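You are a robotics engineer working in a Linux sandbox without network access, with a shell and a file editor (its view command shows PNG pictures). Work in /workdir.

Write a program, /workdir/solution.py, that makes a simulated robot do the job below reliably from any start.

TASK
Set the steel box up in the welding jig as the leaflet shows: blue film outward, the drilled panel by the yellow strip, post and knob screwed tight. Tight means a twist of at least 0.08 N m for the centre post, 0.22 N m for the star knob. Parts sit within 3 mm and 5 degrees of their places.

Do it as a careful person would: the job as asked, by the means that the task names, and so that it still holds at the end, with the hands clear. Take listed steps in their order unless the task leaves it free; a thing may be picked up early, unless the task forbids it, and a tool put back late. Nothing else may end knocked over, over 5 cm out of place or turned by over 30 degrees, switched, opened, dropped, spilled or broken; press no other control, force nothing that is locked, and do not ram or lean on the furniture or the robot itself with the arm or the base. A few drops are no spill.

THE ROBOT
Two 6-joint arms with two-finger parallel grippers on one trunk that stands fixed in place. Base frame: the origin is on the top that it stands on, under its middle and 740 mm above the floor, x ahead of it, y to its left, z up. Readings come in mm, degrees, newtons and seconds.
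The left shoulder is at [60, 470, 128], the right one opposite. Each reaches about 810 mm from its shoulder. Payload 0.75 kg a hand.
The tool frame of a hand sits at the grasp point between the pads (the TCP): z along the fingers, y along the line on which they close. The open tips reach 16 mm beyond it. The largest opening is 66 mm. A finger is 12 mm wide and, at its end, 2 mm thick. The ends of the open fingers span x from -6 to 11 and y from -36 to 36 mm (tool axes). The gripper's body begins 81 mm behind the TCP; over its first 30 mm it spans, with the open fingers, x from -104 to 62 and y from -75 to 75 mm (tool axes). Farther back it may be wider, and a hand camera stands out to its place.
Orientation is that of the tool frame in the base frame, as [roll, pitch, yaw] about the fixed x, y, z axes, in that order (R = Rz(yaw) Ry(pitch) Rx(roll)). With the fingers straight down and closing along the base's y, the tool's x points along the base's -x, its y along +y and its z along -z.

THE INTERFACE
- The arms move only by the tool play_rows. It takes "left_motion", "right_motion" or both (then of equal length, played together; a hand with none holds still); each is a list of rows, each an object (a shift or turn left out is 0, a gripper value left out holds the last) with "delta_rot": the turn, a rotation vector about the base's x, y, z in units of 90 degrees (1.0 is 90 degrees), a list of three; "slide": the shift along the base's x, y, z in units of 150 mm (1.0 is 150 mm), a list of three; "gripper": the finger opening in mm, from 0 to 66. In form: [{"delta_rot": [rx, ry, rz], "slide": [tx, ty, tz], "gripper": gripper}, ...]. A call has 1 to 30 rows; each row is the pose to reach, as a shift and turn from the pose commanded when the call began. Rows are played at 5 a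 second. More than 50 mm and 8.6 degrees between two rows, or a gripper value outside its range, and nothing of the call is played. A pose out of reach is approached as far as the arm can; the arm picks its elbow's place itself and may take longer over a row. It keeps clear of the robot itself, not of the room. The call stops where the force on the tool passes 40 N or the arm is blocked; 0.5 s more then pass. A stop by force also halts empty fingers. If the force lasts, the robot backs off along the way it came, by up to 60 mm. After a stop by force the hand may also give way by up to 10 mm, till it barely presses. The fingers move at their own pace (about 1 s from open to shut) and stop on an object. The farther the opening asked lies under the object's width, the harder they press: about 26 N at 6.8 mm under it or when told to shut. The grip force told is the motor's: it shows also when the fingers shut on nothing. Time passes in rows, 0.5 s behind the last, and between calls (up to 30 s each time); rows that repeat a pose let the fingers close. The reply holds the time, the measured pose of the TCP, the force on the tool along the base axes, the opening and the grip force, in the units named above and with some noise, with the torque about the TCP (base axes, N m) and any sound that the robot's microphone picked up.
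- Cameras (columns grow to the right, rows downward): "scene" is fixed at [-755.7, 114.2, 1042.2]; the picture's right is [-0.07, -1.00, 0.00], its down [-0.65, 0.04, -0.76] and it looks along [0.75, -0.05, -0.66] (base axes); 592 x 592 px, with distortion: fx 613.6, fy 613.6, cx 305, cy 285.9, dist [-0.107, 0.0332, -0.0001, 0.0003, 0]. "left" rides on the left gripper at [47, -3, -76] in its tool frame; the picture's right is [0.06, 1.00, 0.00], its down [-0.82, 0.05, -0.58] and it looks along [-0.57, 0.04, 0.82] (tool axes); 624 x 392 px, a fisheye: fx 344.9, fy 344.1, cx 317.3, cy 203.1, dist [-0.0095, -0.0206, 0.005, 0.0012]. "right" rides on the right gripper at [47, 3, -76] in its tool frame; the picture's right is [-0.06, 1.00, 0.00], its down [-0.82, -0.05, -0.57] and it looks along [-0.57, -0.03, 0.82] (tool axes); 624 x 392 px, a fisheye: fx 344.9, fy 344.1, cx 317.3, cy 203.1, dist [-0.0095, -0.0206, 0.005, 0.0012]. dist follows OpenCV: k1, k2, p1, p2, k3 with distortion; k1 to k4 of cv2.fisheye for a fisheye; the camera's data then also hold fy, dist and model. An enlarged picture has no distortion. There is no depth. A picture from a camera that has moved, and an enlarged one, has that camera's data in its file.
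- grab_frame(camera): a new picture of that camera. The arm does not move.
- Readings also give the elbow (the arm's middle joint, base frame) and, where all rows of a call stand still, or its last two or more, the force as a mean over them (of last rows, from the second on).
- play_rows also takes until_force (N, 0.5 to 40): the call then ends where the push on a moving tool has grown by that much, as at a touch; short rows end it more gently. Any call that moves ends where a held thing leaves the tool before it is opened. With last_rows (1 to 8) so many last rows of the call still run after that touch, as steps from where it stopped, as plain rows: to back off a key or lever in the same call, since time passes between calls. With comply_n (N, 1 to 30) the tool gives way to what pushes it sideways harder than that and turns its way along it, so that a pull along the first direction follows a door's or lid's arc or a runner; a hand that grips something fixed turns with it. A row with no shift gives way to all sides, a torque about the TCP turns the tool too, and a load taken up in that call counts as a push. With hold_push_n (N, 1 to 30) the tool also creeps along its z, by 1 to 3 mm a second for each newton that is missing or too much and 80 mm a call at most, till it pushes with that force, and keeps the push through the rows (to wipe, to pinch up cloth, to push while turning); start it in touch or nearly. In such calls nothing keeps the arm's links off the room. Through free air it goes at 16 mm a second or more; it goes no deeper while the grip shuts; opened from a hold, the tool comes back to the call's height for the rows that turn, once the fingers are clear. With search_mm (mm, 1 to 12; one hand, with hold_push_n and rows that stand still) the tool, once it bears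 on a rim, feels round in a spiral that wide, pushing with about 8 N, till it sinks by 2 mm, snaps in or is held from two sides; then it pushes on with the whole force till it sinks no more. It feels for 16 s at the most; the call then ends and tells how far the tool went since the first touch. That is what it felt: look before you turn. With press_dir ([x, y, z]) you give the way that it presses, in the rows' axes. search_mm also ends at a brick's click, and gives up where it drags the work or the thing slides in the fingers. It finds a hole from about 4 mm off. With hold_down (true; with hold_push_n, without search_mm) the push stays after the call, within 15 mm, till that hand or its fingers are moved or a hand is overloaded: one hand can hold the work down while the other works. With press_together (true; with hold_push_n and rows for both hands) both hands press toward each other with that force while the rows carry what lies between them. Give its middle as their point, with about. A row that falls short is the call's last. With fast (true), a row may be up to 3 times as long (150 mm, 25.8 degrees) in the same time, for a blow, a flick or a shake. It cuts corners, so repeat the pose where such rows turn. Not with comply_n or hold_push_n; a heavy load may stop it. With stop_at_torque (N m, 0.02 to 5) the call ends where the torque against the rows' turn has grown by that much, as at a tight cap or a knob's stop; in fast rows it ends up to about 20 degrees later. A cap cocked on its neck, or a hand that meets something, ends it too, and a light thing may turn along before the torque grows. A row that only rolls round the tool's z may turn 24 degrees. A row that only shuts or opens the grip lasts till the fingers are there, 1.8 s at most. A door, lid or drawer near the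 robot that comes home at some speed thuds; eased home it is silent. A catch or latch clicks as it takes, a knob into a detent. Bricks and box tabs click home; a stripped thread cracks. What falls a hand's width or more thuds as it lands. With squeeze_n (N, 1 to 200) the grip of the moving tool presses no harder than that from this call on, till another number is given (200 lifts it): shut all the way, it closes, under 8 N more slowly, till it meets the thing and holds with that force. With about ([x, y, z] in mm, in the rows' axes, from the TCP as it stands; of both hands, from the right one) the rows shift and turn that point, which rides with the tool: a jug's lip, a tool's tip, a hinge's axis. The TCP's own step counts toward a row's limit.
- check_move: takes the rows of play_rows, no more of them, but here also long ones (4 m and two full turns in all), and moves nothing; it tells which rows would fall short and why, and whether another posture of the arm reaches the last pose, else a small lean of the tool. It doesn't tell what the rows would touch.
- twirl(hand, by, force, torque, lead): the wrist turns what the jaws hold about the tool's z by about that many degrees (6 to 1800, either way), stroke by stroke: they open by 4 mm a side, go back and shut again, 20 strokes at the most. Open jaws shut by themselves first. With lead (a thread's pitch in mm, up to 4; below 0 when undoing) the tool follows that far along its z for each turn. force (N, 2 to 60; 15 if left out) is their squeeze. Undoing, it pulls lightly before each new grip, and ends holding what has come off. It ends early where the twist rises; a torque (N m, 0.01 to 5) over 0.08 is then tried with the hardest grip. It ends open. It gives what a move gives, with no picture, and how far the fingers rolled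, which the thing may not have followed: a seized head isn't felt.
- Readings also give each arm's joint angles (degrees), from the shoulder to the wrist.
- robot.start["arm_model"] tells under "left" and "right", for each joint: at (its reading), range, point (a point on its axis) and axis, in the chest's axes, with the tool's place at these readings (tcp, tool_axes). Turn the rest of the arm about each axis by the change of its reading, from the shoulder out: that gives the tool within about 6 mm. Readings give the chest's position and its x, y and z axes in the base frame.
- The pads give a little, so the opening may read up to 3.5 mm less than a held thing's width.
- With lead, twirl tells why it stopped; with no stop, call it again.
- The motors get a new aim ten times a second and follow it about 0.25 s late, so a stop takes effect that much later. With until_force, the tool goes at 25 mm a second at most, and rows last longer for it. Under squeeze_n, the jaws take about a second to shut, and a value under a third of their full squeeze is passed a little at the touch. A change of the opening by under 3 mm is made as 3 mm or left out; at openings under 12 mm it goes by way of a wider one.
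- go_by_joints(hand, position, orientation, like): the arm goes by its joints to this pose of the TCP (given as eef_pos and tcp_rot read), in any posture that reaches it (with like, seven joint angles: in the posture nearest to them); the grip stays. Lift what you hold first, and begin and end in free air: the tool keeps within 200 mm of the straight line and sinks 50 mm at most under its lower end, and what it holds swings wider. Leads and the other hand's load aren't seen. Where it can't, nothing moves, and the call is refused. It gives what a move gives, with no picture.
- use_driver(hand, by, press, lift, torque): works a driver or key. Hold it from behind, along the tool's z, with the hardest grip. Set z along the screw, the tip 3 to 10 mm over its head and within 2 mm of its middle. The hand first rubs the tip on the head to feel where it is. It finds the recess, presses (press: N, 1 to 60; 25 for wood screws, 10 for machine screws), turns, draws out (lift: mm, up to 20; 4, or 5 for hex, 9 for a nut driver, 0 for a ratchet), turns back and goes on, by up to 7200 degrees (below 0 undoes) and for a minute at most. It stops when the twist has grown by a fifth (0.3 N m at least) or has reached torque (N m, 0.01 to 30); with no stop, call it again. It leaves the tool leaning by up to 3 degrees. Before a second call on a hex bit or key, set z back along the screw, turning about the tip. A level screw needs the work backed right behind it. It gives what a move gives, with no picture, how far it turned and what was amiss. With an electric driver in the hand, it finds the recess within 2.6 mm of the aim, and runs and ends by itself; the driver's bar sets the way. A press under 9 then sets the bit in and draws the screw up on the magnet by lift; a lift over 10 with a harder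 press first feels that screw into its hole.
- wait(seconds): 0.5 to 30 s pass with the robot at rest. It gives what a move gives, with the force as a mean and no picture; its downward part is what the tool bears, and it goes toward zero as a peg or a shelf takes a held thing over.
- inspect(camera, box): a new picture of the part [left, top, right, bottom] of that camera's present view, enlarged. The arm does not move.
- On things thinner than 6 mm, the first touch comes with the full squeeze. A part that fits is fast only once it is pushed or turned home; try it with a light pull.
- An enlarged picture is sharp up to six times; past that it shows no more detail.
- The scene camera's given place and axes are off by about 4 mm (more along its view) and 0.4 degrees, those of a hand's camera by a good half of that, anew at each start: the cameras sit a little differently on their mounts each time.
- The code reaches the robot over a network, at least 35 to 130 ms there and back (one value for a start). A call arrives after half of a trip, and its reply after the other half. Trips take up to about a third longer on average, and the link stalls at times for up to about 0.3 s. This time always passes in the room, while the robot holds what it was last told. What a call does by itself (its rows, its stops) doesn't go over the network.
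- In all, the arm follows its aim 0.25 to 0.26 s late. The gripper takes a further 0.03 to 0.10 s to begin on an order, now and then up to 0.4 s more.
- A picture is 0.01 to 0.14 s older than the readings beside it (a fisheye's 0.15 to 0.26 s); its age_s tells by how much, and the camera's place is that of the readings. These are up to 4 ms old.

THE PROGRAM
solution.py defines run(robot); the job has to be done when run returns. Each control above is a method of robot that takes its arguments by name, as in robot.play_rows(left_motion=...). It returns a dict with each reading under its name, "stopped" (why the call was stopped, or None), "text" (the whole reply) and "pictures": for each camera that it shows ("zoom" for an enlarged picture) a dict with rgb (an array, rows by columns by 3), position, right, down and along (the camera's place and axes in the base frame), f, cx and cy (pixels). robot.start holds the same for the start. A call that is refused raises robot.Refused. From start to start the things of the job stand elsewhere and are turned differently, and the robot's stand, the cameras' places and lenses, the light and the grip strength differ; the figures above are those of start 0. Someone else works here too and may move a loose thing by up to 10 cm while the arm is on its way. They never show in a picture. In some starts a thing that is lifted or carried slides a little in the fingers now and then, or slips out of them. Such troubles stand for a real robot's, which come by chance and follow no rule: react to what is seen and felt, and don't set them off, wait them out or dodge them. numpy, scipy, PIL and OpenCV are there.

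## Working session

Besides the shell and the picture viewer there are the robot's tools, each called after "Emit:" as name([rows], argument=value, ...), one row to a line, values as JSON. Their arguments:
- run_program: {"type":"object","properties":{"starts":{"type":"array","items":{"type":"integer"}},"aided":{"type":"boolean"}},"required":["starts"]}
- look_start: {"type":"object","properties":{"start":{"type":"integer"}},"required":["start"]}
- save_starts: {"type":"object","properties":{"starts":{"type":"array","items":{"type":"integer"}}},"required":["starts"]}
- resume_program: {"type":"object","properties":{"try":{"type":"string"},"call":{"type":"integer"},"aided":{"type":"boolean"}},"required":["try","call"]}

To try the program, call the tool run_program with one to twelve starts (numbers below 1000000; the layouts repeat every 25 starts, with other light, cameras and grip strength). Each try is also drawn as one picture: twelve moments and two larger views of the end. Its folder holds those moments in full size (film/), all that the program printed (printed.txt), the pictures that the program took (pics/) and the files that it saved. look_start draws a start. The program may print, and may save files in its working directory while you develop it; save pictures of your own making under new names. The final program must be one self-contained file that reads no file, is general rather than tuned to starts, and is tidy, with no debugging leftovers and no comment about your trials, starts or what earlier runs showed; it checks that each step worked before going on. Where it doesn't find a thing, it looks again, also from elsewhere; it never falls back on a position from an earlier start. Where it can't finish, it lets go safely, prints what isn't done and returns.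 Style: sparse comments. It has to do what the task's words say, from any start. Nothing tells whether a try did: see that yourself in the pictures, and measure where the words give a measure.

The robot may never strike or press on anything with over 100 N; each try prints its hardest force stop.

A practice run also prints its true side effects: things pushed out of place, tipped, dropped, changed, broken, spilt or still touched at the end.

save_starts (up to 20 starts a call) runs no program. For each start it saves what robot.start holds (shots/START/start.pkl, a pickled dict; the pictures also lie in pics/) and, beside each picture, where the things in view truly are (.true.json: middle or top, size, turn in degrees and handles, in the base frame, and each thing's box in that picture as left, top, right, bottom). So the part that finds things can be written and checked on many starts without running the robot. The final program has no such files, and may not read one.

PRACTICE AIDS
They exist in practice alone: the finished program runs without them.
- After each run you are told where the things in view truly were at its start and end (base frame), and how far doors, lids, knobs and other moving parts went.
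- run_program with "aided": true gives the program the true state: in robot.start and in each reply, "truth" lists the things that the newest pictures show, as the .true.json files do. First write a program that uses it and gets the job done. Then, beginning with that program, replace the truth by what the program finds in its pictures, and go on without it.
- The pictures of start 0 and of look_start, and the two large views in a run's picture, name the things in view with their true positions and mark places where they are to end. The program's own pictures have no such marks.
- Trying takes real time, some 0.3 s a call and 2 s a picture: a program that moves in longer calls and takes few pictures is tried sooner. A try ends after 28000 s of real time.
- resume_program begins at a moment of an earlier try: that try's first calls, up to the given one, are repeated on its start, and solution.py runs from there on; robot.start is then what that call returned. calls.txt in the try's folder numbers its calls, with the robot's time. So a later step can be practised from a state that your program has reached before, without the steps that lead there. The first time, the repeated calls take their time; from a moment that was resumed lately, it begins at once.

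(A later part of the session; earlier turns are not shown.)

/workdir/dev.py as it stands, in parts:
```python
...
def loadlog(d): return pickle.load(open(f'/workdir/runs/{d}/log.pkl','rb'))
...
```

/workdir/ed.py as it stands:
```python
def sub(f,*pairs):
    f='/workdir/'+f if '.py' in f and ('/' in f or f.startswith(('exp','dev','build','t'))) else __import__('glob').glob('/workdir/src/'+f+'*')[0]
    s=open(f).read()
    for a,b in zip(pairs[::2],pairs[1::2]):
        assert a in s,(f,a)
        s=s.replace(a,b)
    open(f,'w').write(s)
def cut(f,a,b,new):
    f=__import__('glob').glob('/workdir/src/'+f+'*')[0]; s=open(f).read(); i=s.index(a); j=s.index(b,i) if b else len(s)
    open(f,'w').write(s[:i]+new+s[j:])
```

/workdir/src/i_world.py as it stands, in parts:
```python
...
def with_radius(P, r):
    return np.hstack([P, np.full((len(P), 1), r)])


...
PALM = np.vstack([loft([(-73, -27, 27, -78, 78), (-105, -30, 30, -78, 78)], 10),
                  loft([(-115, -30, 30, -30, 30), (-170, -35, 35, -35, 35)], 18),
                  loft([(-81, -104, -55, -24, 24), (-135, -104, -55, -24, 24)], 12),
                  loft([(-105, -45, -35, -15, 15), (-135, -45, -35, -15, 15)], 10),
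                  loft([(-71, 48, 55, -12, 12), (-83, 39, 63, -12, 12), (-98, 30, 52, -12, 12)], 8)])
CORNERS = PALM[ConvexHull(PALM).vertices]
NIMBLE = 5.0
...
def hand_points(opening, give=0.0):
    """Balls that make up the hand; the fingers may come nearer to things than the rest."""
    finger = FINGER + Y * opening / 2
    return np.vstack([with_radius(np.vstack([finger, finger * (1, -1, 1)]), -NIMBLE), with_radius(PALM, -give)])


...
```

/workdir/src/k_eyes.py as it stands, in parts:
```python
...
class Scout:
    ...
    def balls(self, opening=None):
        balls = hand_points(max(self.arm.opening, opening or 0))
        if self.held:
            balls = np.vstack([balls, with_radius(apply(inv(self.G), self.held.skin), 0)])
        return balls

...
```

Emit:
run_program(starts=[128,130,131,132,133,134,135,136,137,138], aided=true)

```text
start 128: the program ran to its end; ended at 1312 s after 853 calls; force stops 0; side effects: none; picture: runs/052_start128/film.png
truly, at the start (base frame, mm): slotted block middle [98.0, 278.0, 14.0], turned -42.0 degrees; drilled side panel middle [451.0, 522.0, 45.0], turned -13.0 degrees; slotted block middle [109.0, -14.0, 14.0], turned 42.0 degrees; short side panel middle [441.0, 477.0, 45.0], turned -13.0 degrees; slotted block middle [330.0, 13.0, 14.0], turned 176.0 degrees; long side panel middle [462.0, 566.0, 45.0], turned -13.0 degrees; slotted block middle [45.0, 168.0, 14.0], turned -44.0 degrees; short side panel middle [431.0, 432.0, 45.0], turned -13.0 degrees; purge ring middle [619.0, 539.0, 7.0], turned 156.0 degrees; top cover middle [38.0, -165.0, 15.0], turned 126.0 degrees; thrust washer middle [453.0, 154.0, 5.0], turned 62.0 degrees; centre post middle [647.0, 306.0, 70.0],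 turned -137.0 degrees; star knob middle [489.0, 210.0, 16.0], turned 136.0 degrees; panel rack middle [446.0, 499.0, 14.0], turned -103.0 degrees; peg board middle [592.0, 255.0, 12.0], turned -137.0 degrees
truly, at the end (base frame, mm): drilled side panel middle [243.0, 252.0, 56.0], turned -134.0 degrees; slotted block middle [217.0, 154.0, 30.0], turned -45.0 degrees; short side panel middle [333.0, 269.0, 56.0], turned 135.0 degrees; slotted block middle [235.0, 260.0, 30.0], turned -134.0 degrees; slotted block middle [324.0, 172.0, 30.0], turned 45.0 degrees; short side panel middle [225.0, 162.0, 56.0], turned -45.0 degrees; top cover middle [278.0, 216.0, 98.0], turned 44.0 degrees; thrust washer middle [278.0, 216.0, 118.0], turned -44.0 degrees; centre post middle [279.0, 216.0, 75.0], turned 102.0 degrees; star knob middle [279.0, 216.0, 135.0], turned 155.0 degrees; leaflet middle [551.0, 4.0, 133.0], turned -135.0 degrees; peg board middle [592.0, 255.0, 12.0], turned -137.0 degrees; panel rack middle [446.0, 499.0, 14.0], turned -103.0 degrees
272 v24 TIGHT centre post 0.20
373 v35 TROUBLE the arm was stopped on its way
1309 v110 TIGHT star knob 0.39
1309 v110 DONE
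real 951 s, sim 1312 s, cpu 126 s, peak 330 MB

start 130: the program ran to its end; ended at 1212 s after 800 calls; force stops 0; side effects: none; picture: runs/052_start130/film.png
truly, at the start (base frame, mm): slotted block middle [203.0, 406.0, 14.0], turned -89.0 degrees; drilled side panel middle [428.0, 522.0, 45.0], turned -60.0 degrees; slotted block middle [-19.0, 141.0, 14.0], turned -122.0 degrees; short side panel middle [388.0, 499.0, 45.0], turned -60.0 degrees; slotted block middle [116.0, 93.0, 14.0], turned -173.0 degrees; long side panel middle [467.0, 545.0, 45.0], turned -60.0 degrees; slotted block middle [301.0, 34.0, 14.0], turned 32.0 degrees; short side panel middle [348.0, 476.0, 45.0], turned -60.0 degrees; purge ring middle [506.0, 348.0, 19.0], turned -161.0 degrees; top cover middle [220.0, -129.0, 15.0], turned 164.0 degrees; thrust washer middle [675.0, 471.0, 5.0], turned -16.0 degrees; centre post middle [617.0, 426.0, 70.0], turned -146.0 degrees; star knob middle [672.0, 286.0, 12.0], turned 169.0 degrees; panel rack middle [408.0, 510.0, 14.0], turned -150.0 degrees; peg board middle [555.0, 384.0, 12.0], turned -146.0 degrees
truly, at the end (base frame, mm): slotted block middle [270.0, 296.0, 30.0], turned -135.0 degrees; drilled side panel middle [278.0, 288.0, 56.0], turned -135.0 degrees; slotted block middle [359.0, 207.0, 30.0], turned 45.0 degrees; short side panel middle [261.0, 198.0, 56.0], turned -45.0 degrees; slotted block middle [377.0, 313.0, 30.0], turned 135.0 degrees; slotted block middle [253.0, 189.0, 30.0], turned -45.0 degrees; short side panel middle [369.0, 305.0, 56.0], turned 135.0 degrees; purge ring middle [315.0, 251.0, 23.0], turned 81.0 degrees; top cover middle [314.0, 252.0, 98.0],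 turned 46.0 degrees; thrust washer middle [315.0, 252.0, 118.0], turned -76.0 degrees; centre post middle [315.0, 251.0, 75.0], turned 65.0 degrees; star knob middle [315.0, 251.0, 135.0], turned 76.0 degrees; leaflet middle [541.0, 22.0, 133.0], turned -136.0 degrees; panel rack middle [406.0, 510.0, 14.0], turned -150.0 degrees; peg board middle [555.0, 384.0, 12.0], turned -146.0 degrees
258 v24 TIGHT centre post 0.20
854 v100 TROUBLE the fingers met something on their way to the star knob
1209 v108 TIGHT star knob 0.33
1209 v108 DONE
real 978 s, sim 1212 s, cpu 172 s, peak 329 MB

start 131: the program ran to its end; ended at 1165 s after 776 calls; force stops 0; side effects: none; picture: runs/052_start131/film.png
truly, at the start (base frame, mm): slotted block middle [0.0, 231.0, 14.0], turned -45.0 degrees; drilled side panel middle [422.0, 399.0, 45.0], turned -38.0 degrees; slotted block middle [318.0, 20.0, 14.0], turned 129.0 degrees; short side panel middle [394.0, 362.0, 45.0], turned -38.0 degrees; slotted block middle [66.0, 64.0, 14.0], turned -60.0 degrees; long side panel middle [451.0, 435.0, 45.0], turned -38.0 degrees; slotted block middle [134.0, -9.0, 14.0], turned -112.0 degrees; short side panel middle [366.0, 326.0, 45.0], turned -38.0 degrees; purge ring middle [733.0, 383.0, 7.0], turned -113.0 degrees; top cover middle [135.0, -196.0, 15.0], turned 78.0 degrees; thrust washer middle [490.0, 551.0, 5.0], turned -117.0 degrees; centre post middle [625.0, 359.0, 70.0], turned -148.0 degrees; star knob middle [453.0, 203.0, 12.0], turned 14.0 degrees; panel rack middle [408.0, 380.0, 14.0], turned -128.0 degrees; peg board middle [561.0, 320.0, 12.0], turned -148.0 degrees
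truly, at the end (base frame, mm): slotted block middle [182.0, 118.0, 30.0], turned -45.0 degrees; drilled side panel middle [208.0, 216.0, 56.0], turned -136.0 degrees; slotted block middle [288.0, 136.0, 30.0], turned 45.0 degrees; short side panel middle [298.0, 234.0, 56.0], turned 135.0 degrees; slotted block middle [306.0, 242.0, 30.0], turned 135.0 degrees; slotted block middle [200.0, 225.0, 30.0], turned -135.0 degrees; short side panel middle [190.0, 127.0, 56.0], turned -46.0 degrees; top cover middle [245.0, 179.0, 98.0], turned 45.0 degrees; thrust washer middle [244.0, 179.0, 118.0], turned -60.0 degrees; centre post middle [244.0, 180.0, 75.0], turned 90.0 degrees; star knob middle [244.0, 180.0, 135.0], turned -66.0 degrees; panel rack middle [408.0, 380.0, 14.0], turned -128.0 degrees; leaflet middle [521.0, -5.0, 133.0], turned -133.0 degrees; peg board middle [561.0, 319.0, 12.0], turned -148.0 degrees
256 v24 TIGHT centre post 0.16
313 v30 TROUBLE the arm was stopped
1160 v108 TIGHT star knob 0.33
1160 v108 DONE
real 883 s, sim 1164 s, cpu 108 s, peak 332 MB

start 132: the program ran to its end; ended at 1214 s after 806 calls; force stops 0; side effects: none; picture: runs/052_start132/film.png
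truly, at the start (base frame, mm): slotted block middle [124.0, 119.0, 14.0], turned -98.0 degrees; drilled side panel middle [429.0, 510.0, 45.0], turned -35.0 degrees; slotted block middle [201.0, 82.0, 14.0], turned 44.0 degrees; short side panel middle [402.0, 472.0, 45.0], turned -35.0 degrees; slotted block middle [257.0, 29.0, 14.0], turned 71.0 degrees; long side panel middle [455.0, 548.0, 45.0], turned -35.0 degrees; slotted block middle [0.0, 188.0, 14.0], turned 63.0 degrees; short side panel middle [376.0, 434.0, 45.0], turned -35.0 degrees; purge ring middle [462.0, 380.0, 7.0], turned 41.0 degrees; top cover middle [215.0, -154.0, 15.0], turned 80.0 degrees; thrust washer middle [686.0, 494.0, 5.0], turned 6.0 degrees; centre post middle [629.0, 428.0, 70.0], turned -145.0 degrees; star knob middle [663.0, 279.0, 12.0], turned -124.0 degrees; leaflet middle [495.0, 36.0, 133.0], turned -131.0 degrees; panel rack middle [415.0, 491.0, 14.0], turned -125.0 degrees; peg board middle [567.0, 386.0, 12.0], turned -145.0 degrees
truly, at the end (base frame, mm): slotted block middle [270.0, 295.0, 30.0], turned -135.0 degrees; drilled side panel middle [279.0, 288.0, 56.0], turned -136.0 degrees; slotted block middle [252.0, 189.0, 30.0], turned -45.0 degrees; short side panel middle [261.0, 198.0, 56.0], turned -45.0 degrees; slotted block middle [359.0, 207.0, 30.0], turned 45.0 degrees; long side panel middle [351.0, 214.0, 56.0], turned 45.0 degrees; short side panel middle [369.0, 304.0, 56.0], turned 134.0 degrees; purge ring middle [314.0, 251.0, 23.0], turned -164.0 degrees; top cover middle [316.0, 252.0, 98.0], turned 44.0 degrees; thrust washer middle [314.0, 251.0, 118.0], turned -147.0 degrees; centre post middle [315.0, 251.0, 75.0], turned 80.0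 degrees; star knob middle [315.0, 251.0, 135.0], turned 110.0 degrees; leaflet middle [495.0, 36.0, 133.0], turned -131.0 degrees; panel rack middle [415.0, 491.0, 14.0], turned -125.0 degrees; peg board middle [567.0, 386.0, 12.0], turned -145.0 degrees
273 v24 TIGHT centre post 0.22
427 v37 TROUBLE the arm was stopped on its way
801 v96 TROUBLE there is no way to the place of the washer
1211 v108 TIGHT star knob 0.37
1211 v108 DONE
real 943 s, sim 1214 s, cpu 138 s, peak 331 MB

start 133: the program ran to its end; ended at 1247 s after 846 calls; force stops 0; side effects: none; picture: runs/052_start133/film.png
truly, at the start (base frame, mm): slotted block middle [200.0, 377.0, 14.0], turned -157.0 degrees; drilled side panel middle [418.0, 539.0, 45.0], turned -46.0 degrees; slotted block middle [81.0, 80.0, 14.0], turned -74.0 degrees; short side panel middle [385.0, 507.0, 45.0], turned -46.0 degrees; slotted block middle [196.0, 28.0, 14.0], turned 174.0 degrees; long side panel middle [452.0, 571.0, 45.0], turned -46.0 degrees; slotted block middle [87.0, 219.0, 14.0], turned 34.0 degrees; short side panel middle [352.0, 475.0, 45.0], turned -46.0 degrees; purge ring middle [454.0, 156.0, 7.0], turned 145.0 degrees; top cover middle [124.0, -99.0, 15.0], turned -41.0 degrees; thrust washer middle [611.0, 648.0, 5.0], turned 130.0 degrees; centre post middle [624.0, 472.0, 70.0], turned -158.0 degrees; star knob middle [474.0, 370.0, 16.0], turned 124.0 degrees; panel rack middle [402.0, 523.0, 14.0], turned -136.0 degrees; leaflet middle [591.0, 66.0, 133.0], turned -134.0 degrees; peg board middle [555.0, 444.0, 12.0], turned -158.0 degrees
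truly, at the end (base frame, mm): slotted block middle [359.0, 207.0, 30.0], turned 46.0 degrees; drilled side panel middle [279.0, 287.0, 56.0], turned -136.0 degrees; short side panel middle [368.0, 305.0, 56.0], turned 135.0 degrees; slotted block middle [271.0, 295.0, 30.0], turned -135.0 degrees; long side panel middle [351.0, 215.0, 56.0], turned 45.0 degrees; slotted block middle [253.0, 189.0, 30.0], turned -45.0 degrees; short side panel middle [261.0, 198.0, 56.0], turned -45.0 degrees; purge ring middle [314.0, 252.0, 23.0], turned -47.0 degrees; top cover middle [315.0, 252.0, 98.0], turned 45.0 degrees; thrust washer middle [315.0, 252.0, 118.0], turned 75.0 degrees; centre post middle [315.0, 251.0, 75.0], turned 67.0 degrees; star knob middle [315.0, 251.0, 135.0], turned 80.0 degrees; leaflet middle [591.0, 66.0, 133.0], turned -134.0 degrees; panel rack middle [401.0, 522.0, 14.0], turned -136.0 degrees; peg board middle [554.0, 445.0, 12.0], turned -158.0 degrees
271 v25 TIGHT centre post 0.19
406 v35 TROUBLE the slotted block does not show in the fingers
421 v38 TROUBLE not in place slotted block
631 v69 TROUBLE the long panel does not come free
1243 v118 TIGHT star knob 0.36
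1243 v118 DONE
real 918 s, sim 1247 s, cpu 126 s, peak 332 MB

start 134: the program ran to its end; ended at 1161 s after 795 calls; force stops 0; side effects: none; picture: runs/052_start134/film.png
truly, at the start (base frame, mm): slotted block middle [109.0, -6.0, 14.0], turned -64.0 degrees; drilled side panel middle [485.0, 537.0, 45.0], turned -54.0 degrees; slotted block middle [131.0, 147.0, 14.0], turned -120.0 degrees; short side panel middle [448.0, 510.0, 45.0], turned -54.0 degrees; slotted block middle [127.0, 302.0, 14.0], turned -102.0 degrees; long side panel middle [522.0, 564.0, 45.0], turned -54.0 degrees; slotted block middle [344.0, 15.0, 14.0], turned -156.0 degrees; short side panel middle [411.0, 483.0, 45.0], turned -54.0 degrees; purge ring middle [502.0, 204.0, 7.0], turned 30.0 degrees; top cover middle [169.0, -145.0, 15.0], turned -110.0 degrees; thrust washer middle [738.0, 320.0, 5.0], turned -77.0 degrees; centre post middle [717.0, 458.0, 70.0], turned -138.0 degrees; star knob middle [532.0, 289.0, 12.0], turned -135.0 degrees; panel rack middle [467.0, 524.0, 14.0], turned -144.0 degrees; peg board middle [661.0, 408.0, 12.0], turned -138.0 degrees; leaflet middle [572.0, 41.0, 133.0], turned -135.0 degrees
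truly, at the end (base frame, mm): slotted block middle [377.0, 313.0, 30.0], turned 136.0 degrees; drilled side panel middle [279.0, 287.0, 56.0], turned -135.0 degrees; slotted block middle [271.0, 295.0, 30.0], turned -135.0 degrees; short side panel middle [369.0, 305.0, 56.0], turned 135.0 degrees; slotted block middle [253.0, 189.0, 30.0], turned -45.0 degrees; slotted block middle [359.0, 207.0, 30.0], turned 46.0 degrees; short side panel middle [261.0, 197.0, 56.0], turned -45.0 degrees; top cover middle [315.0, 251.0, 98.0], turned -135.0 degrees; thrust washer middle [315.0, 251.0, 118.0], turned -148.0 degrees; centre post middle [315.0, 251.0, 75.0], turned 84.0 degrees; star knob middle [315.0, 251.0, 135.0], turned 69.0 degrees; leaflet middle [572.0, 41.0, 133.0], turned -135.0 degrees; panel rack middle [466.0, 523.0, 14.0], turned -144.0 degrees
250 v25 TIGHT centre post 0.24
651 v81 TROUBLE the short panel does not go home
678 v88 TROUBLE the short panel does not go home
1157 v124 TIGHT star knob 0.35
1157 v124 DONE
real 900 s, sim 1161 s, cpu 122 s, peak 333 MB

start 135: the program ran to its end; ended at 1029 s after 738 calls; force stops 0; side effects: none; picture: runs/052_start135/film.png
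truly, at the start (base frame, mm): slotted block middle [90.0, 65.0, 14.0], turned 49.0 degrees; drilled side panel middle [439.0, 519.0, 45.0], turned -48.0 degrees; slotted block middle [201.0, 1.0, 14.0], turned 142.0 degrees; short side panel middle [404.0, 488.0, 45.0], turned -48.0 degrees; slotted block middle [272.0, 41.0, 14.0], turned -33.0 degrees; long side panel middle [473.0, 549.0, 45.0], turned -48.0 degrees; slotted block middle [69.0, 210.0, 14.0], turned 13.0 degrees; short side panel middle [370.0, 458.0, 45.0], turned -48.0 degrees; purge ring middle [706.0, 315.0, 7.0], turned 18.0 degrees; top cover middle [144.0, -175.0, 15.0], turned 5.0 degrees; thrust washer middle [521.0, 610.0, 5.0], turned 76.0 degrees; centre post middle [626.0, 411.0, 70.0], turned -151.0 degrees; star knob middle [472.0, 338.0, 24.0], turned -165.0 degrees; panel rack middle [421.0, 504.0, 14.0], turned -138.0 degrees
truly, at the end (base frame, mm): slotted block middle [377.0, 313.0, 30.0], turned 135.0 degrees; drilled side panel middle [279.0, 287.0, 56.0], turned -134.0 degrees; slotted block middle [359.0, 207.0, 30.0], turned 46.0 degrees; short side panel middle [369.0, 304.0, 56.0], turned 135.0 degrees; slotted block middle [271.0, 295.0, 30.0], turned -134.0 degrees; slotted block middle [253.0, 189.0, 30.0], turned -45.0 degrees; short side panel middle [261.0, 197.0, 56.0], turned -45.0 degrees; top cover middle [316.0, 251.0, 98.0], turned 45.0 degrees; thrust washer middle [315.0, 250.0, 118.0], turned -90.0 degrees; star knob middle [315.0, 251.0, 135.0], turned 14.0 degrees; leaflet middle [503.0, 24.0, 133.0], turned -131.0 degrees; panel rack middle [421.0, 503.0, 14.0], turned -138.0 degrees; peg board middle [560.0, 374.0, 12.0], turned -151.0 degrees
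247 v24 TIGHT centre post 0.23
1026 v103 TIGHT star knob 0.33
1026 v103 DONE
real 778 s, sim 1029 s, cpu 87 s, peak 332 MB

start 136: the program ran to its end; ended at 1192 s after 798 calls; force stops 0; side effects: none; picture: runs/052_start136/film.png
truly, at the start (base frame, mm): slotted block middle [404.0, 124.0, 14.0], turned 86.0 degrees; drilled side panel middle [526.0, 539.0, 45.0], turned -38.0 degrees; slotted block middle [80.0, 206.0, 14.0], turned -29.0 degrees; short side panel middle [498.0, 503.0, 45.0], turned -38.0 degrees; slotted block middle [159.0, 70.0, 14.0], turned -97.0 degrees; long side panel middle [555.0, 575.0, 45.0], turned -38.0 degrees; slotted block middle [289.0, -1.0, 14.0], turned -117.0 degrees; short side panel middle [469.0, 467.0, 45.0], turned -38.0 degrees; purge ring middle [755.0, 519.0, 7.0], turned 163.0 degrees; top cover middle [201.0, -185.0, 15.0], turned 136.0 degrees; thrust washer middle [761.0, 294.0, 5.0], turned 109.0 degrees; centre post middle [678.0, 468.0, 70.0], turned -133.0 degrees; star knob middle [482.0, 302.0, 12.0], turned 90.0 degrees; leaflet middle [540.0, 9.0, 133.0], turned -137.0 degrees
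truly, at the end (base frame, mm): slotted block middle [359.0, 207.0, 30.0], turned 45.0 degrees; drilled side panel middle [279.0, 288.0, 56.0], turned -135.0 degrees; slotted block middle [377.0, 313.0, 30.0], turned 135.0 degrees; short side panel middle [369.0, 305.0, 56.0], turned 135.0 degrees; slotted block middle [270.0, 296.0, 30.0], turned -135.0 degrees; slotted block middle [253.0, 189.0, 30.0], turned -45.0 degrees; short side panel middle [261.0, 198.0, 56.0], turned -46.0 degrees; top cover middle [313.0, 251.0, 98.0], turned -135.0 degrees; thrust washer middle [314.0, 251.0, 118.0], turned 73.0 degrees; centre post middle [315.0, 251.0, 75.0], turned -102.0 degrees; star knob middle [315.0, 251.0, 135.0], turned -115.0 degrees; leaflet middle [540.0, 9.0, 133.0], turned -137.0 degrees; panel rack middle [512.0, 521.0, 14.0], turned -128.0 degrees; peg board middle [627.0, 413.0, 12.0], turned -133.0 degrees
264 v24 TIGHT centre post 0.21
753 v91 TROUBLE the cover does not go home
809 v99 TROUBLE the washer was missed
1188 v111 TIGHT star knob 0.34
1188 v111 DONE
real 884 s, sim 1192 s, cpu 107 s, peak 333 MB

start 137: the program ran to its end; ended at 1226 s after 841 calls; force stops 0; side effects: none; picture: runs/052_start137/film.png
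truly, at the start (base frame, mm): slotted block middle [137.0, 131.0, 14.0], turned -161.0 degrees; drilled side panel middle [438.0, 542.0, 45.0], turned -41.0 degrees; slotted block middle [284.0, 20.0, 14.0], turned -66.0 degrees; short side panel middle [407.0, 507.0, 45.0], turned -41.0 degrees; slotted block middle [88.0, 291.0, 14.0], turned -76.0 degrees; long side panel middle [468.0, 577.0, 45.0], turned -41.0 degrees; slotted block middle [361.0, 73.0, 14.0], turned -148.0 degrees; short side panel middle [377.0, 473.0, 45.0], turned -41.0 degrees; purge ring middle [467.0, 316.0, 7.0], turned 141.0 degrees; top cover middle [225.0, -180.0, 15.0], turned 113.0 degrees; thrust washer middle [421.0, 398.0, 5.0], turned -126.0 degrees; centre post middle [684.0, 458.0, 70.0], turned -163.0 degrees; star knob middle [515.0, 428.0, 24.0], turned 0.0 degrees; panel rack middle [423.0, 525.0, 14.0], turned -131.0 degrees; peg board middle [612.0, 436.0, 12.0], turned -163.0 degrees; leaflet middle [506.0, -6.0, 133.0], turned -129.0 degrees
truly, at the end (base frame, mm): slotted block middle [270.0, 296.0, 30.0], turned -135.0 degrees; drilled side panel middle [278.0, 288.0, 56.0], turned -135.0 degrees; slotted block middle [253.0, 190.0, 30.0], turned -45.0 degrees; short side panel middle [261.0, 198.0, 56.0], turned -45.0 degrees; slotted block middle [377.0, 312.0, 30.0], turned 135.0 degrees; slotted block middle [359.0, 206.0, 30.0], turned 45.0 degrees; short side panel middle [368.0, 305.0, 56.0], turned 135.0 degrees; top cover middle [315.0, 252.0, 98.0], turned 45.0 degrees; thrust washer middle [315.0, 252.0, 118.0], turned 72.0 degrees; centre post middle [315.0, 251.0, 75.0], turned -95.0 degrees; star knob middle [315.0, 251.0, 135.0], turned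 108.0 degrees; leaflet middle [506.0, -6.0, 133.0], turned -129.0 degrees; panel rack middle [422.0, 524.0, 14.0], turned -131.0 degrees; peg board middle [611.0, 435.0, 12.0], turned -163.0 degrees
277 v25 TIGHT centre post 0.13
593 v62 TROUBLE the long panel does not come free
1222 v109 TIGHT star knob 0.37
1222 v109 DONE
real 900 s, sim 1226 s, cpu 116 s, peak 330 MB

start 138: the program ran to its end; ended at 1075 s after 735 calls; force stops 0; side effects: none; picture: runs/052_start138/film.png
truly, at the start (base frame, mm): slotted block middle [170.0, 363.0, 14.0], turned 162.0 degrees; drilled side panel middle [437.0, 459.0, 45.0], turned -61.0 degrees; slotted block middle [227.0, -29.0, 14.0], turned -148.0 degrees; short side panel middle [397.0, 436.0, 45.0], turned -61.0 degrees; slotted block middle [402.0, 96.0, 14.0], turned 139.0 degrees; long side panel middle [478.0, 481.0, 45.0], turned -61.0 degrees; slotted block middle [105.0, 16.0, 14.0], turned -142.0 degrees; short side panel middle [357.0, 414.0, 45.0], turned -61.0 degrees; purge ring middle [675.0, 505.0, 7.0], turned -162.0 degrees; top cover middle [164.0, -167.0, 15.0], turned -73.0 degrees; thrust washer middle [518.0, 213.0, 5.0], turned -8.0 degrees; centre post middle [623.0, 441.0, 70.0], turned -117.0 degrees; star knob middle [643.0, 270.0, 12.0], turned 120.0 degrees; panel rack middle [417.0, 447.0, 14.0], turned -151.0 degrees; peg board middle [589.0, 374.0, 12.0], turned -117.0 degrees
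truly, at the end (base frame, mm): slotted block middle [324.0, 171.0, 30.0], turned 45.0 degrees; drilled side panel middle [244.0, 252.0, 56.0], turned -134.0 degrees; slotted block middle [235.0, 260.0, 30.0], turned -134.0 degrees; short side panel middle [334.0, 270.0, 56.0], turned 135.0 degrees; slotted block middle [218.0, 154.0, 30.0], turned -45.0 degrees; long side panel middle [315.0, 179.0, 56.0], turned 45.0 degrees; slotted block middle [342.0, 277.0, 30.0], turned 135.0 degrees; short side panel middle [226.0, 162.0, 56.0], turned -45.0 degrees; top cover middle [280.0, 214.0, 98.0], turned -134.0 degrees; thrust washer middle [280.0, 215.0, 118.0], turned 70.0 degrees; centre post middle [279.0, 216.0, 75.0], turned 110.0 degrees; star knob middle [279.0, 216.0, 135.0], turned -129.0 degrees; leaflet middle [492.0, -34.0, 133.0], turned -135.0 degrees; panel rack middle [417.0, 447.0, 14.0], turned -151.0 degrees; peg board middle [589.0, 374.0, 12.0], turned -117.0 degrees
242 v24 TIGHT centre post 0.15
618 v83 TROUBLE the short panel does not go home
1072 v111 TIGHT star knob 0.36
1072 v111 DONE
real 806 s, sim 1075 s, cpu 87 s, peak 333 MB
```

```bash
cd /workdir; for x in 128:373 131:313 132:427 133:406 133:631 137:593 130:854 136:809; do s=${x%:*}; t=${x#*:}; echo "== $s"; grep -n "^$t .*TROUBLE" runs/052_start$s/say.txt | head -1 | cut -d: -f1 | { read n; sed -n "$((n-7)),$((n+3))p" runs/052_start$s/say.txt | cut -c1-210; }; done
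```

```text
== 128
365 v35 creep -0.28 1.53 [0.1 0.4 -0.1 0.3 0.0 -0.5]
366 v35 creep -0.07 1.63 [0.1 -0.4 -0.1 0.5 -1.3 -0.5]
367 v35 at grip [-0.1 0.6 -0.6 -0.0 0.1 0.0]
369 v35 gripped 17.30 [0.3 1.3 -1.5 0.1 0.1 0.0]
371 v35 lifted [0.5 1.4 -2.0 0.2 -0.1 -0.2] 17.30
371 v35 go 2
373 v35 REPLY stopped in row 6 (left hand): the held thing left the tool; the commanded pose is now the measured one stopped in row 6 (left hand): the held thing left the tool; the commanded pose is now the mea
373 v35 TROUBLE the arm was stopped on its way
376 v35 recover 28.10 False
380 v35 go 1
   TRUTH slotted block [104.0 -5.0 14.0] y33 t0
== 131
305 v29 MOUNTED purge ring
305 v29 plan slotted block(-5,228,12.7 t0 y134) cost 9.7 width 56 opening 66 lean 45  [-70.2 2.1 152.2 -80.8 39.6 140.0]
305 v29 go 3
311 v30 review slotted block(-5,228,12.7 t0 y134) 0.98 180 [1.0 -0.6 1.5 0.4 -0.1 -0.1]
311 v30 review slotted block(57,60,12.8 t0 y120) 0.82 228 [-1.1 1.0 0.4 -0.1 0.0 -0.2]
312 v30 REPLY None 
313 v30 REPLY None 
313 v30 TROUBLE the arm was stopped
313 v30 recover 65.60 False
317 v30 plan slotted block(57,59,13.3 t0 y119) cost 5.4 width 56 opening 66 lean 37  [-71.6 30.0 105.4 -46.4 49.7 113.6]
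317 v30 go 1
== 132
   TRUTH slotted block [377.0 312.0 30.0] y135 t0
424 v37 anchor 0.94 295 [0.4 -1.1 -0.1 0.1 0.0 -0.0]
424 v37 check slotted block 1 0.87 187 [0.4 -0.1 -0.8 -0.1 -0.0 0.3] loose 0.90 191 [0.4 0.2 -1.7 0.1 -0.0 0.4]
424 v37 MOUNTED slotted block
424 v37 plan slotted block(114,116,13.6 t0 y80) cost 3.9 width 18 opening 34 lean 30  [-71.5 13.1 125.8 -41.5 18.7 -107.4]
424 v37 go 2
427 v37 REPLY stopped in row 6 (left hand): the arm was blocked; the commanded pose is now the measured one stops so far: 1 | stopped in row 6 (left hand): the arm was blocked; the commanded pose is now the mea
427 v37 TROUBLE the arm was stopped on its way
427 v37 recover 34.00 False
431 v37 plan slotted block(190,78,13.1 t0 y-136) cost 3.3 width 18 opening 34 lean 30  [-57.3 28.1 103.2 -36.5 48.6 -69.5]
431 v37 go 2
== 133
   HELD slotted block [376.0 310.0 67.0] y135 t0
396 v34 anchor 0.95 216 [-0.5 -0.2 0.2 0.1 0.0 -0.0]
396 v34 in hand slotted block 0.97 207 [-0.0 0.0 -0.0 -0.2 0.1 0.1]
398 v34 REPLY stopped in row 3 (left hand): the held thing left the tool; the commanded pose is now the measured one stopped in row 3 (left hand): the held thing left the tool; the commanded pose is now the mea
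   HELD slotted block [374.0 310.0 37.0] y135 t22
406 v35 anchor 0.96 244 [-0.5 -0.4 0.3 0.1 0.0 -0.0]
406 v35 in hand slotted block 0.50 50 [-0.7 0.6 1.1 0.4 2.0 0.0]
406 v35 TROUBLE the slotted block does not show in the fingers
410 v35 recover 65.00 False
   TRUTH slotted block [372.0 311.0 39.0] y132 t19
414 v36 anchor 0.93 322 [-0.4 -0.2 0.3 0.1 0.1 -0.0]
== 133
619 v69 review long panel(454,572,44.9 t0 y134) 0.84 80 [0.0 -0.0 -0.0 0.0 -0.0 0.1]
619 v69 review peg board(568,449,4.7 t0 y22) 1.00 86 [-0.5 -0.4 -0.1 -0.1 0.0 -0.0]
623 v69 creep -0.06 -0.03 [-0.8 0.0 -0.1 0.4 -1.3 -0.0]
624 v69 creep 1.69 1.24 [-1.0 0.1 -1.9 0.2 -0.4 -0.1]
629 v69 at grip [0.8 0.2 0.1 0.2 -1.1 -0.1]
630 v69 gripped 1.40 [-0.4 -0.1 -1.7 0.1 -0.6 -0.3]
631 v69 REPLY stopped in row 5 (left hand): the held thing left the tool; the commanded pose is now the measured one stopped in row 5 (left hand): the held thing left the tool; the commanded pose is now the mea
631 v69 TROUBLE the long panel does not come free
634 v69 recover 11.90 False
638 v69 go 1
   TRUTH long side panel [453.0 571.0 45.0] y-46 t2
== 137
581 v62 review long panel(468,576,44.8 t0 y139) 0.96 89 [-0.0 -0.0 0.0 0.0 -0.0 0.0]
581 v62 review peg board(610,434,4.9 t0 y17) 1.00 118 [1.5 -1.2 -0.2 -0.2 0.0 -0.2]
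585 v62 creep 0.62 1.15 [-1.3 -0.8 -1.1 -0.1 0.8 0.2]
586 v62 creep -0.17 -0.16 [-0.2 -0.3 0.8 0.3 -0.7 -0.1]
590 v62 at grip [0.9 0.2 0.7 0.4 -0.9 0.3]
592 v62 gripped 1.40 [-0.4 0.4 0.3 0.5 -0.6 -0.0]
593 v62 REPLY stopped in row 5 (left hand): the held thing left the tool; the commanded pose is now the measured one stopped in row 5 (left hand): the held thing left the tool; the commanded pose is now the mea
593 v62 TROUBLE the long panel does not come free
595 v62 recover 11.90 False
600 v62 go 1
602 v63 go 1
== 130
838 v99 plan star knob(674,306,11.8 t0 y-10) cost 2.5 width 40 opening 56 lean 22  [-11.3 61.4 40.5 -17.3 58.7 -142.4]
838 v99 go 1
842 v100 review star knob(674,306,11.8 t0 y-10) 0.91 82 [0.5 -2.3 -1.0 0.0 0.0 -0.0]
842 v100 review peg board(556,399,4.8 t0 y35) 0.93 124 [-0.6 2.5 -1.7 0.7 -0.0 0.0]
847 v100 creep -2.73 2.90 [1.6 0.2 3.2 1.1 -0.1 0.0]
849 v100 creep -2.35 2.39 [1.7 0.6 3.9 2.0 0.3 -0.1]
854 v100 at grip [3.2 -0.6 4.5 -0.2 -0.6 0.1]
854 v100 TROUBLE the fingers met something on their way to the star knob
854 v100 recover 55.80 False
857 v100 plan star knob(674,303,10.9 t0 y-10) cost 2.6 width 40 opening 56 lean 22  [-11.9 63.0 37.2 -16.8 60.3 36.6]
857 v100 go 1
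== 136
779 v98 plan washer(783,303,4.4 t0 y-0) cost 7.6 width 30 opening 46 lean 52  [-12.7 70.7 36.1 -7.9 26.5 4.8]
779 v98 go 1
786 v99 review washer(783,303,4.4 t0 y-0) 0.80 126 [-0.2 2.3 0.2 -0.0 -0.4 -0.0]
798 v99 creep 0.84 7.36 [-0.6 0.3 -2.2 0.4 1.6 0.1]
799 v99 creep 1.39 6.47 [-0.2 0.3 -2.3 0.3 1.5 0.2]
805 v99 at grip [0.0 0.4 -2.6 0.2 0.2 0.0]
807 v99 gripped 0.00 [1.1 0.6 -1.4 -0.1 -0.1 0.2]
809 v99 TROUBLE the washer was missed
809 v99 recover 46.10 False
812 v99 plan washer(783,305,4.5 t0 y-15) cost 7.6 width 30 opening 46 lean 52  [-16.8 72.0 33.7 29.2 31.5 -41.0]
812 v99 go 2
```

```bash
cd /workdir; python3 - <<'E'
from dev import *
for d,t0,t1 in (('052_start131',310,314),('052_start132',423,432)):
    L=loadlog(d)
    for e in L['log']:
        if e['kind']=='move' and t0<=e['t']<=t1:
            print(d,e['t'],'q',e['q'].round(0),'T',e['T'][:3,3].round(0),'goal',None if e['goal'] is None else np.round(e['goal'],0) if np.ndim(e['goal'])==1 else e['goal'][:3,3].round(0),'F',e['F'],e['stopped']); print('   ',' | '.join(l for l in e['text'].splitlines() if not l.startswith(('left_','right_','chest','t:')))[:500])
E
grep -c "arm was blocked" runs/04[1-9]*/say.txt runs/05*/say.txt | grep -v ":0"; sed -n 1,249p src/g_arm.py
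```

```text
052_start131 310.8 q [-56. -16. 151. -54.  54. 118.] T [ 32. 266.  70.] goal [-56. -15. 150. -55.  54. 119.] F [0.8, -1.3, 2.3] None
    left joints allow a turn about the tool's z of: [10.0, -100.0]
052_start131 312.2 q [-60. -10. 152. -61.  49. 125.] T [ 24. 260.  53.] goal [-63.  -6. 152. -68.  45. 131.] F [1.7, 0.5, 1.6] None
    left hand out of reach, approached as far as the arm can: row 3 (row 3: the arm would meet the robot's body; short by 14.0 mm and 0.0 degrees) | left joints allow a turn about the tool's z of: [0.0, -30.0]
052_start131 313.1 q [-60. -10. 152. -61.  49. 125.] T [ 24. 260.  53.] goal [-64.  -5. 153. -69.  45. 131.] F [1.0, 0.7, 1.7] None
    left hand out of reach, approached as far as the arm can: row 1 (row 1: the arm would meet the robot's body; short by 11.0 mm and 1.0 degrees) | left joints allow a turn about the tool's z of: [0.0, -30.0]
052_start132 423.0 q [-25.  20. 101.  -4.  61. -61.] T [364. 301.  60.] goal [-25.  20. 101.  -4.  61. -61.] F [0.8, 0.0, -3.4] None
    left joints allow a turn about the tool's z of: [230.0, -110.0]
052_start132 424.4 q [-24.  18.  97.  -4.  68. -61.] T [368. 305.  92.] goal [-25.  18.  98.  -4.  67. -62.] F [0.1, 0.1, -1.6] None
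    left joints allow a turn about the tool's z of: [230.0, -110.0]
052_start132 427.0 q [-36.   8. 110.  -9.  53. -92.] T [310. 246.  98.] goal [ -69.    1.  126.  -28.   29. -120.] F [-2.3, 2.8, -0.3] stopped in row 6 (left hand): the arm was blocked; the commanded pose is now the measured one
    left joints allow a turn about the tool's z of: [260.0, -80.0] | stops so far: 1 | stopped in row 6 (left hand): the arm was blocked; the commanded pose is now the measured one
052_start132 428.4 q [-35.   6. 108.  -9.  58. -92.] T [310. 248. 116.] goal [-35.   5. 108.  -9.  57. -92.] F [-0.3, 0.1, -3.3] None
    left joints allow a turn about the tool's z of: [260.0, -80.0] | stops so far: 1
052_start132 430.2 q [-35.   5. 103.  -8.  64. -92.] T [312. 246. 146.] goal [-35.   4. 104.  -8.  63. -93.] F [-0.2, 0.3, -2.3] None
    left joints allow a turn about the tool's z of: [260.0, -80.0] | stops so far: 1
052_start132 431.0 q [-35.   5. 103.  -8.  64. -92.] T [312. 247. 146.] goal [-35.   5. 103.  -8.  64. -92.] F [0.2, 0.4, -1.5] None
    stops so far: 1
runs/052_start132/say.txt:1


class Trouble(Exception):
    """A step did not work."""


class OutOfReach(Trouble):
    """A part lies where the arm cannot take it."""


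class Arm:
    """One arm, steered in joint space with its droop and friction taken into account."""

    DROOP = vec(0, 0.16, 0.16, 0.75, 0.5, 0)
    BAND = vec(0.27, 0.19, 0.45, 0.08, 0.08, 0)
    SCATTER = vec(0.14, 0.16, 0.2, 0.1, 0.1, 0.1)
    LEEWAY = vec(0.15, 1, 1, 1.5, 1.5, 0.6)

    def __init__(self, robot, side):
        self.robot, self.side, self.mirror = robot, side, 1 if side == "left" else -1
        self.shoulder = vec(*robot.start["arm_model"][side]["point"][0][:2], 0) + vec(*robot.start["chest position"])
        self.model = Calibration(self.shoulder)
        self.load, self.lens, self.warmth = 0.0, None, None
        self.note(robot.start)
        self.guess_aim()

    def note(self, reply):
        self.reply = reply
        said = {k[len(self.side) + 1:]: v for k, v in reply.items() if k.startswith(self.side + "_")}
        self.read = pose(said["eef_pos"], Rotation.from_euler("xyz", said["tcp_rot"], degrees=True).as_matrix())
        self.angles, self.opening = said["joint angles"], said["opening"]
        self.force = said["force"] + Z * 9.81 * self.load
        self.twist = -float(self.read[:3, 2] @ said["moment"])
        self.q = backward(self.read, self.shoulder, clamp=True)

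    def guess_aim(self):
        """Estimate the commanded pose, after a call that moved it by itself."""
        self.bias, self.way, self.goal = np.zeros(6), np.zeros(6), self.q
        self.aim, self.sure = self.command(self.q, 0), False

    def fix_aim(self):
        """In free air, give the robot a commanded pose that is known exactly."""
        if not self.sure:
            self.guess_aim()
            try:
                self.note(self.robot.go_by_joints(
                    hand=self.side, position=self.aim[:3, 3].tolist(), like=self.angles,
                    orientation=Rotation.from_matrix(self.aim[:3, :3]).as_euler("xyz", degrees=True).tolist()))
                self.sure = not self.reply["stopped"]
            except self.robot.Refused:
                pass

    @property
    def T(self):
        return self.model.tool(self.q, self.load)

    def afield(self, bearing, distance):
        """The point of the table that lies so far from the shoulder; the right arm's bearings are mirrored."""
        return self.shoulder * (1, 1, 0) + rz(bearing * self.mirror) @ X * distance

    def slack(self, q):
        """By how many degrees a posture keeps within the joints' limits."""
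        if q is None:
            return -1e3
        q = q * (self.mirror, 1, 1, 1, 1, 1)
        return float(np.minimum(q - LOW, HIGH - q).min())

    def joints(self, T):
        q = self.model.joints(T, self.load)
        if self.slack(q) < -1.5:
            raise Trouble("a pose is out of reach")
        return q

    def command(self, q, way):
        band = self.BAND + vec(0, 0.075, 0, 0, 0, 0) * abs(self.model.torques(q, self.load))
        return forward(q - self.DROOP * self.model.torques(q, 1.4 * self.load) - self.bias + way * band, self.shoulder)

    def rows(self, aims):
        rows, last = [], 0 * Z
        for T in aims:
            turn = rotvec(T[:3, :3] @ self.aim[:3, :3].T)
            last = min(turn, turn - 360 * unit(turn), key=lambda r: norm(r - last))
            rows.append({"slide": ((T[:3, 3] - self.aim[:3, 3]) / 150).tolist(), "delta_rot": (last / 90).tolist()})
        return rows

    def send(self, aims, grip=None, **options):
        """Play commanded poses; False if the robot stopped them."""
        steps, last = [], self.aim
        for T in aims:
            far, turn = gap(T, last)
            n = max(1, math.ceil(far / 49), math.ceil(turn / 8.5))
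            steps += [blend(last, T, (i + 1) / n) for i in range(n)]
            last = T
        for i in range(0, len(steps), 30):
            rows = self.rows(steps[i:i + 30])
            if grip is not None:
                for row in rows:
                    row["gripper"] = float(np.clip(grip, 0, 66))
            try:
                self.note(self.robot.play_rows(**{self.side + "_motion": rows}, **options))
            except self.robot.Refused as refusal:
                say('REFUSED', refusal, loud=True)  #dev
                return False
            self.aim = steps[i + len(rows) - 1]
            if self.reply["stopped"] or "out of reach" in self.reply["text"]:
                self.guess_aim()
                return False
        return True

    def allows(self, corners):
        """Whether the robot would go through these postures without meeting itself, even if folded a little more."""
        n, corners = 28 // len(corners), [q + (0, 0, 1.2 * (q[2] > 120), 0, 0, 0) for q in corners]
        path = [q for a, b in zip([self.q] + corners, corners) for q in np.linspace(a, b, n + 1)[1:]]
        rows = self.rows([self.command(q, 0) for q in path])
        try:
            text = self.robot.check_move(**{self.side + "_motion": rows})["text"]
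            if "fall short" in text: say('CHECK', text[:300], *corners)  #dev
            return "fall short" not in text
        except self.robot.Refused:
            return True

    def follow(self, path, grip=None, learn=0.0, exact=False, rest=1, **options):
        """Go through these readings, one a row; a share of what is missed corrects the later commands."""
        aims, last, start, before = [], self.goal, self.goal, self.q
        for q in path:
            self.way = np.where(np.abs(q - last) > 0.02, np.sign(q - last), self.way)
            aims.append(self.command(q, self.way))
            last = q
        # The robot passes over very small changes of the command; a slight roll makes it take them up.
        aims += [aims[-1] @ pose(R=rz(1.2))] * exact + aims[-1:] * rest
        self.goal = last
        if not self.send(aims, grip, **options):
            return False
        moved = (np.abs(last - start) > 0.02) | (np.abs(self.q - before) > 0.25) | (np.arange(6) > 2)
        # An almost straight elbow comes to rest anywhere, and its neighbours make up for it.
        miss = self.q - last
        straight = np.clip(1.5 - last[2] / 40, 0, 1)
        miss += miss[2] * straight * vec(0, 0.5, -1, 0, 0.5 * math.cos(math.radians(last[3])), 0)
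        self.bias = np.clip(self.bias + learn * moved * miss, -self.LEEWAY, self.LEEWAY)
        return gap(self.read, forward(last, self.shoulder))[0] < 30

    def miss(self, T, point, step=0):
        now = self.model.tool(self.q + step, self.load)
        return np.concatenate([apply(T, point) - apply(now, point), rotvec(T[:3, :3] @ now[:3, :3].T)])

    def nudge(self, T, point, within, rows=1, free=True):
        """A small step toward a pose that stirs as few joints as will do, since each that moves adds scatter."""
        joints, now = self.model.frames(self.q, np.zeros(6))
        axes = np.array([R @ axis for (_, R), axis in zip(joints, AXES)])
        J = np.hstack([np.radians(np.cross(axes, apply(now, point) - [p for p, _ in joints])), axes]).T
        options = []
        for k in range(56, 64):
            stirred, step = k >> np.arange(6) & 1, np.zeros(6)
            used = J * stirred / vec(*within)[:, None]
            for _ in range(2):
                pull = used.T @ (self.miss(T, point, step) / within) - 0.2 * step
                step += np.linalg.solve(used.T @ used + 0.2 * np.eye(6), pull)
            cost = norm(self.miss(T, point, step) / within) ** 2 + norm(used * self.SCATTER) ** 2
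            options.append((cost, k, step, stirred))
        step, stirred = min(options)[2:]
        self.way = np.sign(step)
        self.goal = np.where(stirred, self.q, np.clip(self.goal, self.q - 0.1, self.q + 0.1))
        path = [self.goal + step * (i + 1) / rows for i in range(rows)]
        return self.follow(path, learn=0.5 * free, exact=rows == 1)

    def creep(self, T, point, within):
        """A short stroke toward a pose; False if something holds the point back."""
        start = apply(self.T, point)
        if not self.nudge(T, point, within, rows=2, free=False):
            raise Trouble("the arm was stopped")
        meant = apply(self.model.tool(self.goal, self.load), point)
        way = unit(meant - start)
        say('creep', (meant - apply(self.T, point)) @ way, -self.force @ way, self.miss(T, point))  #dev
        return (meant - apply(self.T, point)) @ way < 2.8 or -self.force @ way < 6.5

    def settle(self, T, point=0 * Z, within=(0.4, 0.4, 1.2, 0.8, 0.8, 0.6), tries=7):
        """Bring a point of the tool to its place within so many mm and degrees."""
        for k in range(tries):
            miss = np.abs(self.miss(T, point) / within)
            if max(norm(miss[:2]), miss.max()) < 1 + 0.1 * k:
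                break
            far, turn = gap(self.T, T)
            if not (self.line(T) if far > 7 or turn > 1.5 else self.nudge(T, point, within)):
                raise Trouble("the arm was stopped")

    def line(self, T, step=12.0, **options):
        start = self.T
        far, turn = gap(start, T)
        n = max(1, math.ceil(far / step), math.ceil(turn / 6))
        self.goal = self.q
        return self.follow([self.joints(blend(start, T, (i + 1) / n)) for i in range(n)], **options)

    def sweep(self, corners, grip=None, pace=1.0):
        """Go from corner to corner in joint space, easing in and out."""
        path, last = [], self.q
        for q in corners:
            poses = [forward(last + (q - last) * s, self.shoulder) for s in np.linspace(0, 1, 7)]
            rows = 6 * max(max(far / 44, turn / 8) for far, turn in map(gap, poses, poses[1:])) / pace
            if rows > 0.05:
                speed = np.concatenate([[0.4], np.ones(max(0, math.ceil(rows - 0.8))), [0.4]])
                path += [last + (q - last) * s for s in np.cumsum(speed) / speed.sum()]
            last = q
        self.goal, self.bias = self.q, self.bias * 0.7
        if not self.follow(path or [last], grip, rest=2):
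            raise Trouble("the arm was stopped on its way")

    def grip(self, opening, squeeze=200):
        self.send([self.aim] * 3, opening, squeeze_n=squeeze)
        return self.opening

    @property
    def rolled(self):
        return backward(self.aim, self.shoulder, clamp=True)[5]

    def roll(self, to, **options):
        """Turn the last joint alone; False if the robot stopped it."""
        turn = to - self.rolled
        n = math.ceil(abs(turn) / 8.4)
        self.goal = vec(*self.goal[:5], to)
        return self.send([self.aim @ pose(R=rz(turn * min(1, (i + 1) / n))) for i in range(n + 1)], **options)

    def mean_twist(self, count=3):
        """The torque with which the hand turns what it holds clockwise."""
        twists = []
        for _ in range(count):
            self.note(self.robot.wait(seconds=0.5))
            twists.append(self.twist)
        return float(np.mean(twists))

    def look(self, centre=None, radius=0.0):
        """A picture from the hand, enlarged round a ball if one is given."""
        if centre is None:
            view = View(self.robot.grab_frame(camera=self.side)["pictures"][self.side])
        else:
            wide = self.lens
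            p = apply(inv(self.T @ self.model.camera(wide.given)), centre)
            half = float(np.clip(wide.f[0] * radius / norm(p), 52, 190))
            c = np.clip(wide.pixels(p), half, vec(wide.w, wide.h) - half - 1)
            box = [int(v) for v in (*(c - half), *(c + half))]
            view = View(self.robot.inspect(camera=self.side, box=box)["pictures"]["zoom"])
        view.given = inv(self.read) @ view.T
        if self.lens:
            view.given[:3, 3] = self.lens.given[:3, 3]
        view.q, view.tool, view.warmth = self.q, self.T, self.warmth
        view.T = view.tool @ self.model.camera(view.given)
        view.mask_fingers(view.tool, self.opening + 1.2 * (self.load > 0))
        if centre is None:
            self.lens = view
        return view
```

```bash
cd /workdir; python3 - <<'E'
from ed import *
sub('i_world', """CORNERS = PALM[""", """BETWEEN = with_radius(np.linspace((2, 0, 4), (2, 0, -66), 9), 6)
CORNERS = PALM[""")
sub('k_eyes', """        balls = hand_points(max(self.arm.opening, opening or 0))
""", """        \"\"\"The hand with its load; on the way nothing may pass between the fingers either.\"\"\"
        balls = np.vstack([hand_points(max(self.arm.opening, opening or 0)), BETWEEN])
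""")
E
grep -n "def standoff" -A12 src/j_plan.py; sed -n 1,200p src/j_plan.py | sed -n 1,173p | grep -n "def \|class "; cat t38.py | head -30
```

```text
77:    def standoff(self, T):
78-        return shifted(backed(T, self.STANDOFF), Z * lean(T) / 4)
79-
80-    def lift(self, part):
81-        """How far a part has to go straight up to be free of the others."""
82-        post = self.world.post
83-        aside = norm((part.centre - self.world.jig.centre)[:2])
84-        if part in self.world.panels and aside < 110:
85-            return 85.0
86-        return max(25.0, apply(post.T, Z * 125)[2] - part.T[2, 3]) if post.base and aside < 8 else 25.0
87-
88-    def taking(self, part, T, width, obstacles, manner):
89-        """The cost of taking a part with the tool at T, and the opening to come with."""
3:def lean(T):
7:def backed(T, distance):
11:def leans(poses, grips):
22:class Seat:
25:    def __init__(self, base, poses, gates=(), hover=None, bulge=0.0, steepest=53, manner=CAREFUL):
31:    def goal(self, k):
34:    def over(self, k, rise, aside=(0, 0)):
38:class Planner:
43:    def __init__(self, arm, world):
47:    def shun(self, T, penalty=4.0):
51:    def hopeful(self, poses, steepest):
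58:    def strain(self, poses, obstacles, opening, load, give):
77:    def standoff(self, T):
80:    def lift(self, part):
88:    def taking(self, part, T, width, obstacles, manner):
99:    def placing(self, part, G, width, seat, obstacles):
113:    def takes_well(self, part, T, grips, useful, most):
122:    def stopovers(self, part, goal=None, count=None, bringer=None):
131:        def serving(R):
136:        def reaches_goal(i):
152:    def choose(self, part, seat):
from dev import *
import time
class A:
    shoulder=vec(60,470,128); load=0
def setup(run):
    L=loadlog(run); a=Arm.__new__(Arm); a.shoulder=vec(60,470,128); a.load=0; a.mirror=1; a.model=Calibration(a.shoulder); a.model.x=L['x']; a.model.mount=L['mount']
    w=World(a.shoulder); vs=[e for e in L['log'] if e['kind']=='view']
    return L,a,w,vs
def at(w,e,key='before'):
    for t,T in zip([w.jig,w.leaflet,w.rack,w.board]+w.parts,e[key]): t.T=T
    w.ground+=[t.centre[:2] for t in w.known()]
def plan(P,part,seat):
    t=time.time()
    def seats():
        yield seat
        yield from P.stopovers(part,seat,part.rest+(not part.relaid))
    for s in seats():
        c=P.choose(part,s)
        if c:
            k=P.placing(part,c.grip.G,c.grip.width,s,P.world.obstacles(part))[1]
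            T=part.T@c.G
            print(part.name,part.centre,'cost %.1f gripcost %.1f w%d o%d lean %d'%(c.cost,c.grip.cost,c.grip.width,c.opening,lean(T)),'bold' if s.manner is BOLD else '','direct' if s is seat else 'stop tilt %d lean %d'%(angle(s.goal(k)[:3,2],Z),lean(s.goal(k)@c.grip.G)),P.arm.model.joints(T,0),'palm %.1f'%apply(T,PALM)[:,2].min(),'%.1fs'%(time.time()-t))
            return None if s is seat else s.goal(k)
    print(part.name,part.centre,'NONE','%.1fs'%(time.time()-t))
def chain_plan(P,part,seat):
    part.relaid=False
    for _ in range(5):
        T=plan(P,part,seat)
        if T is None: return
        part.T=T; part.relaid=True
```

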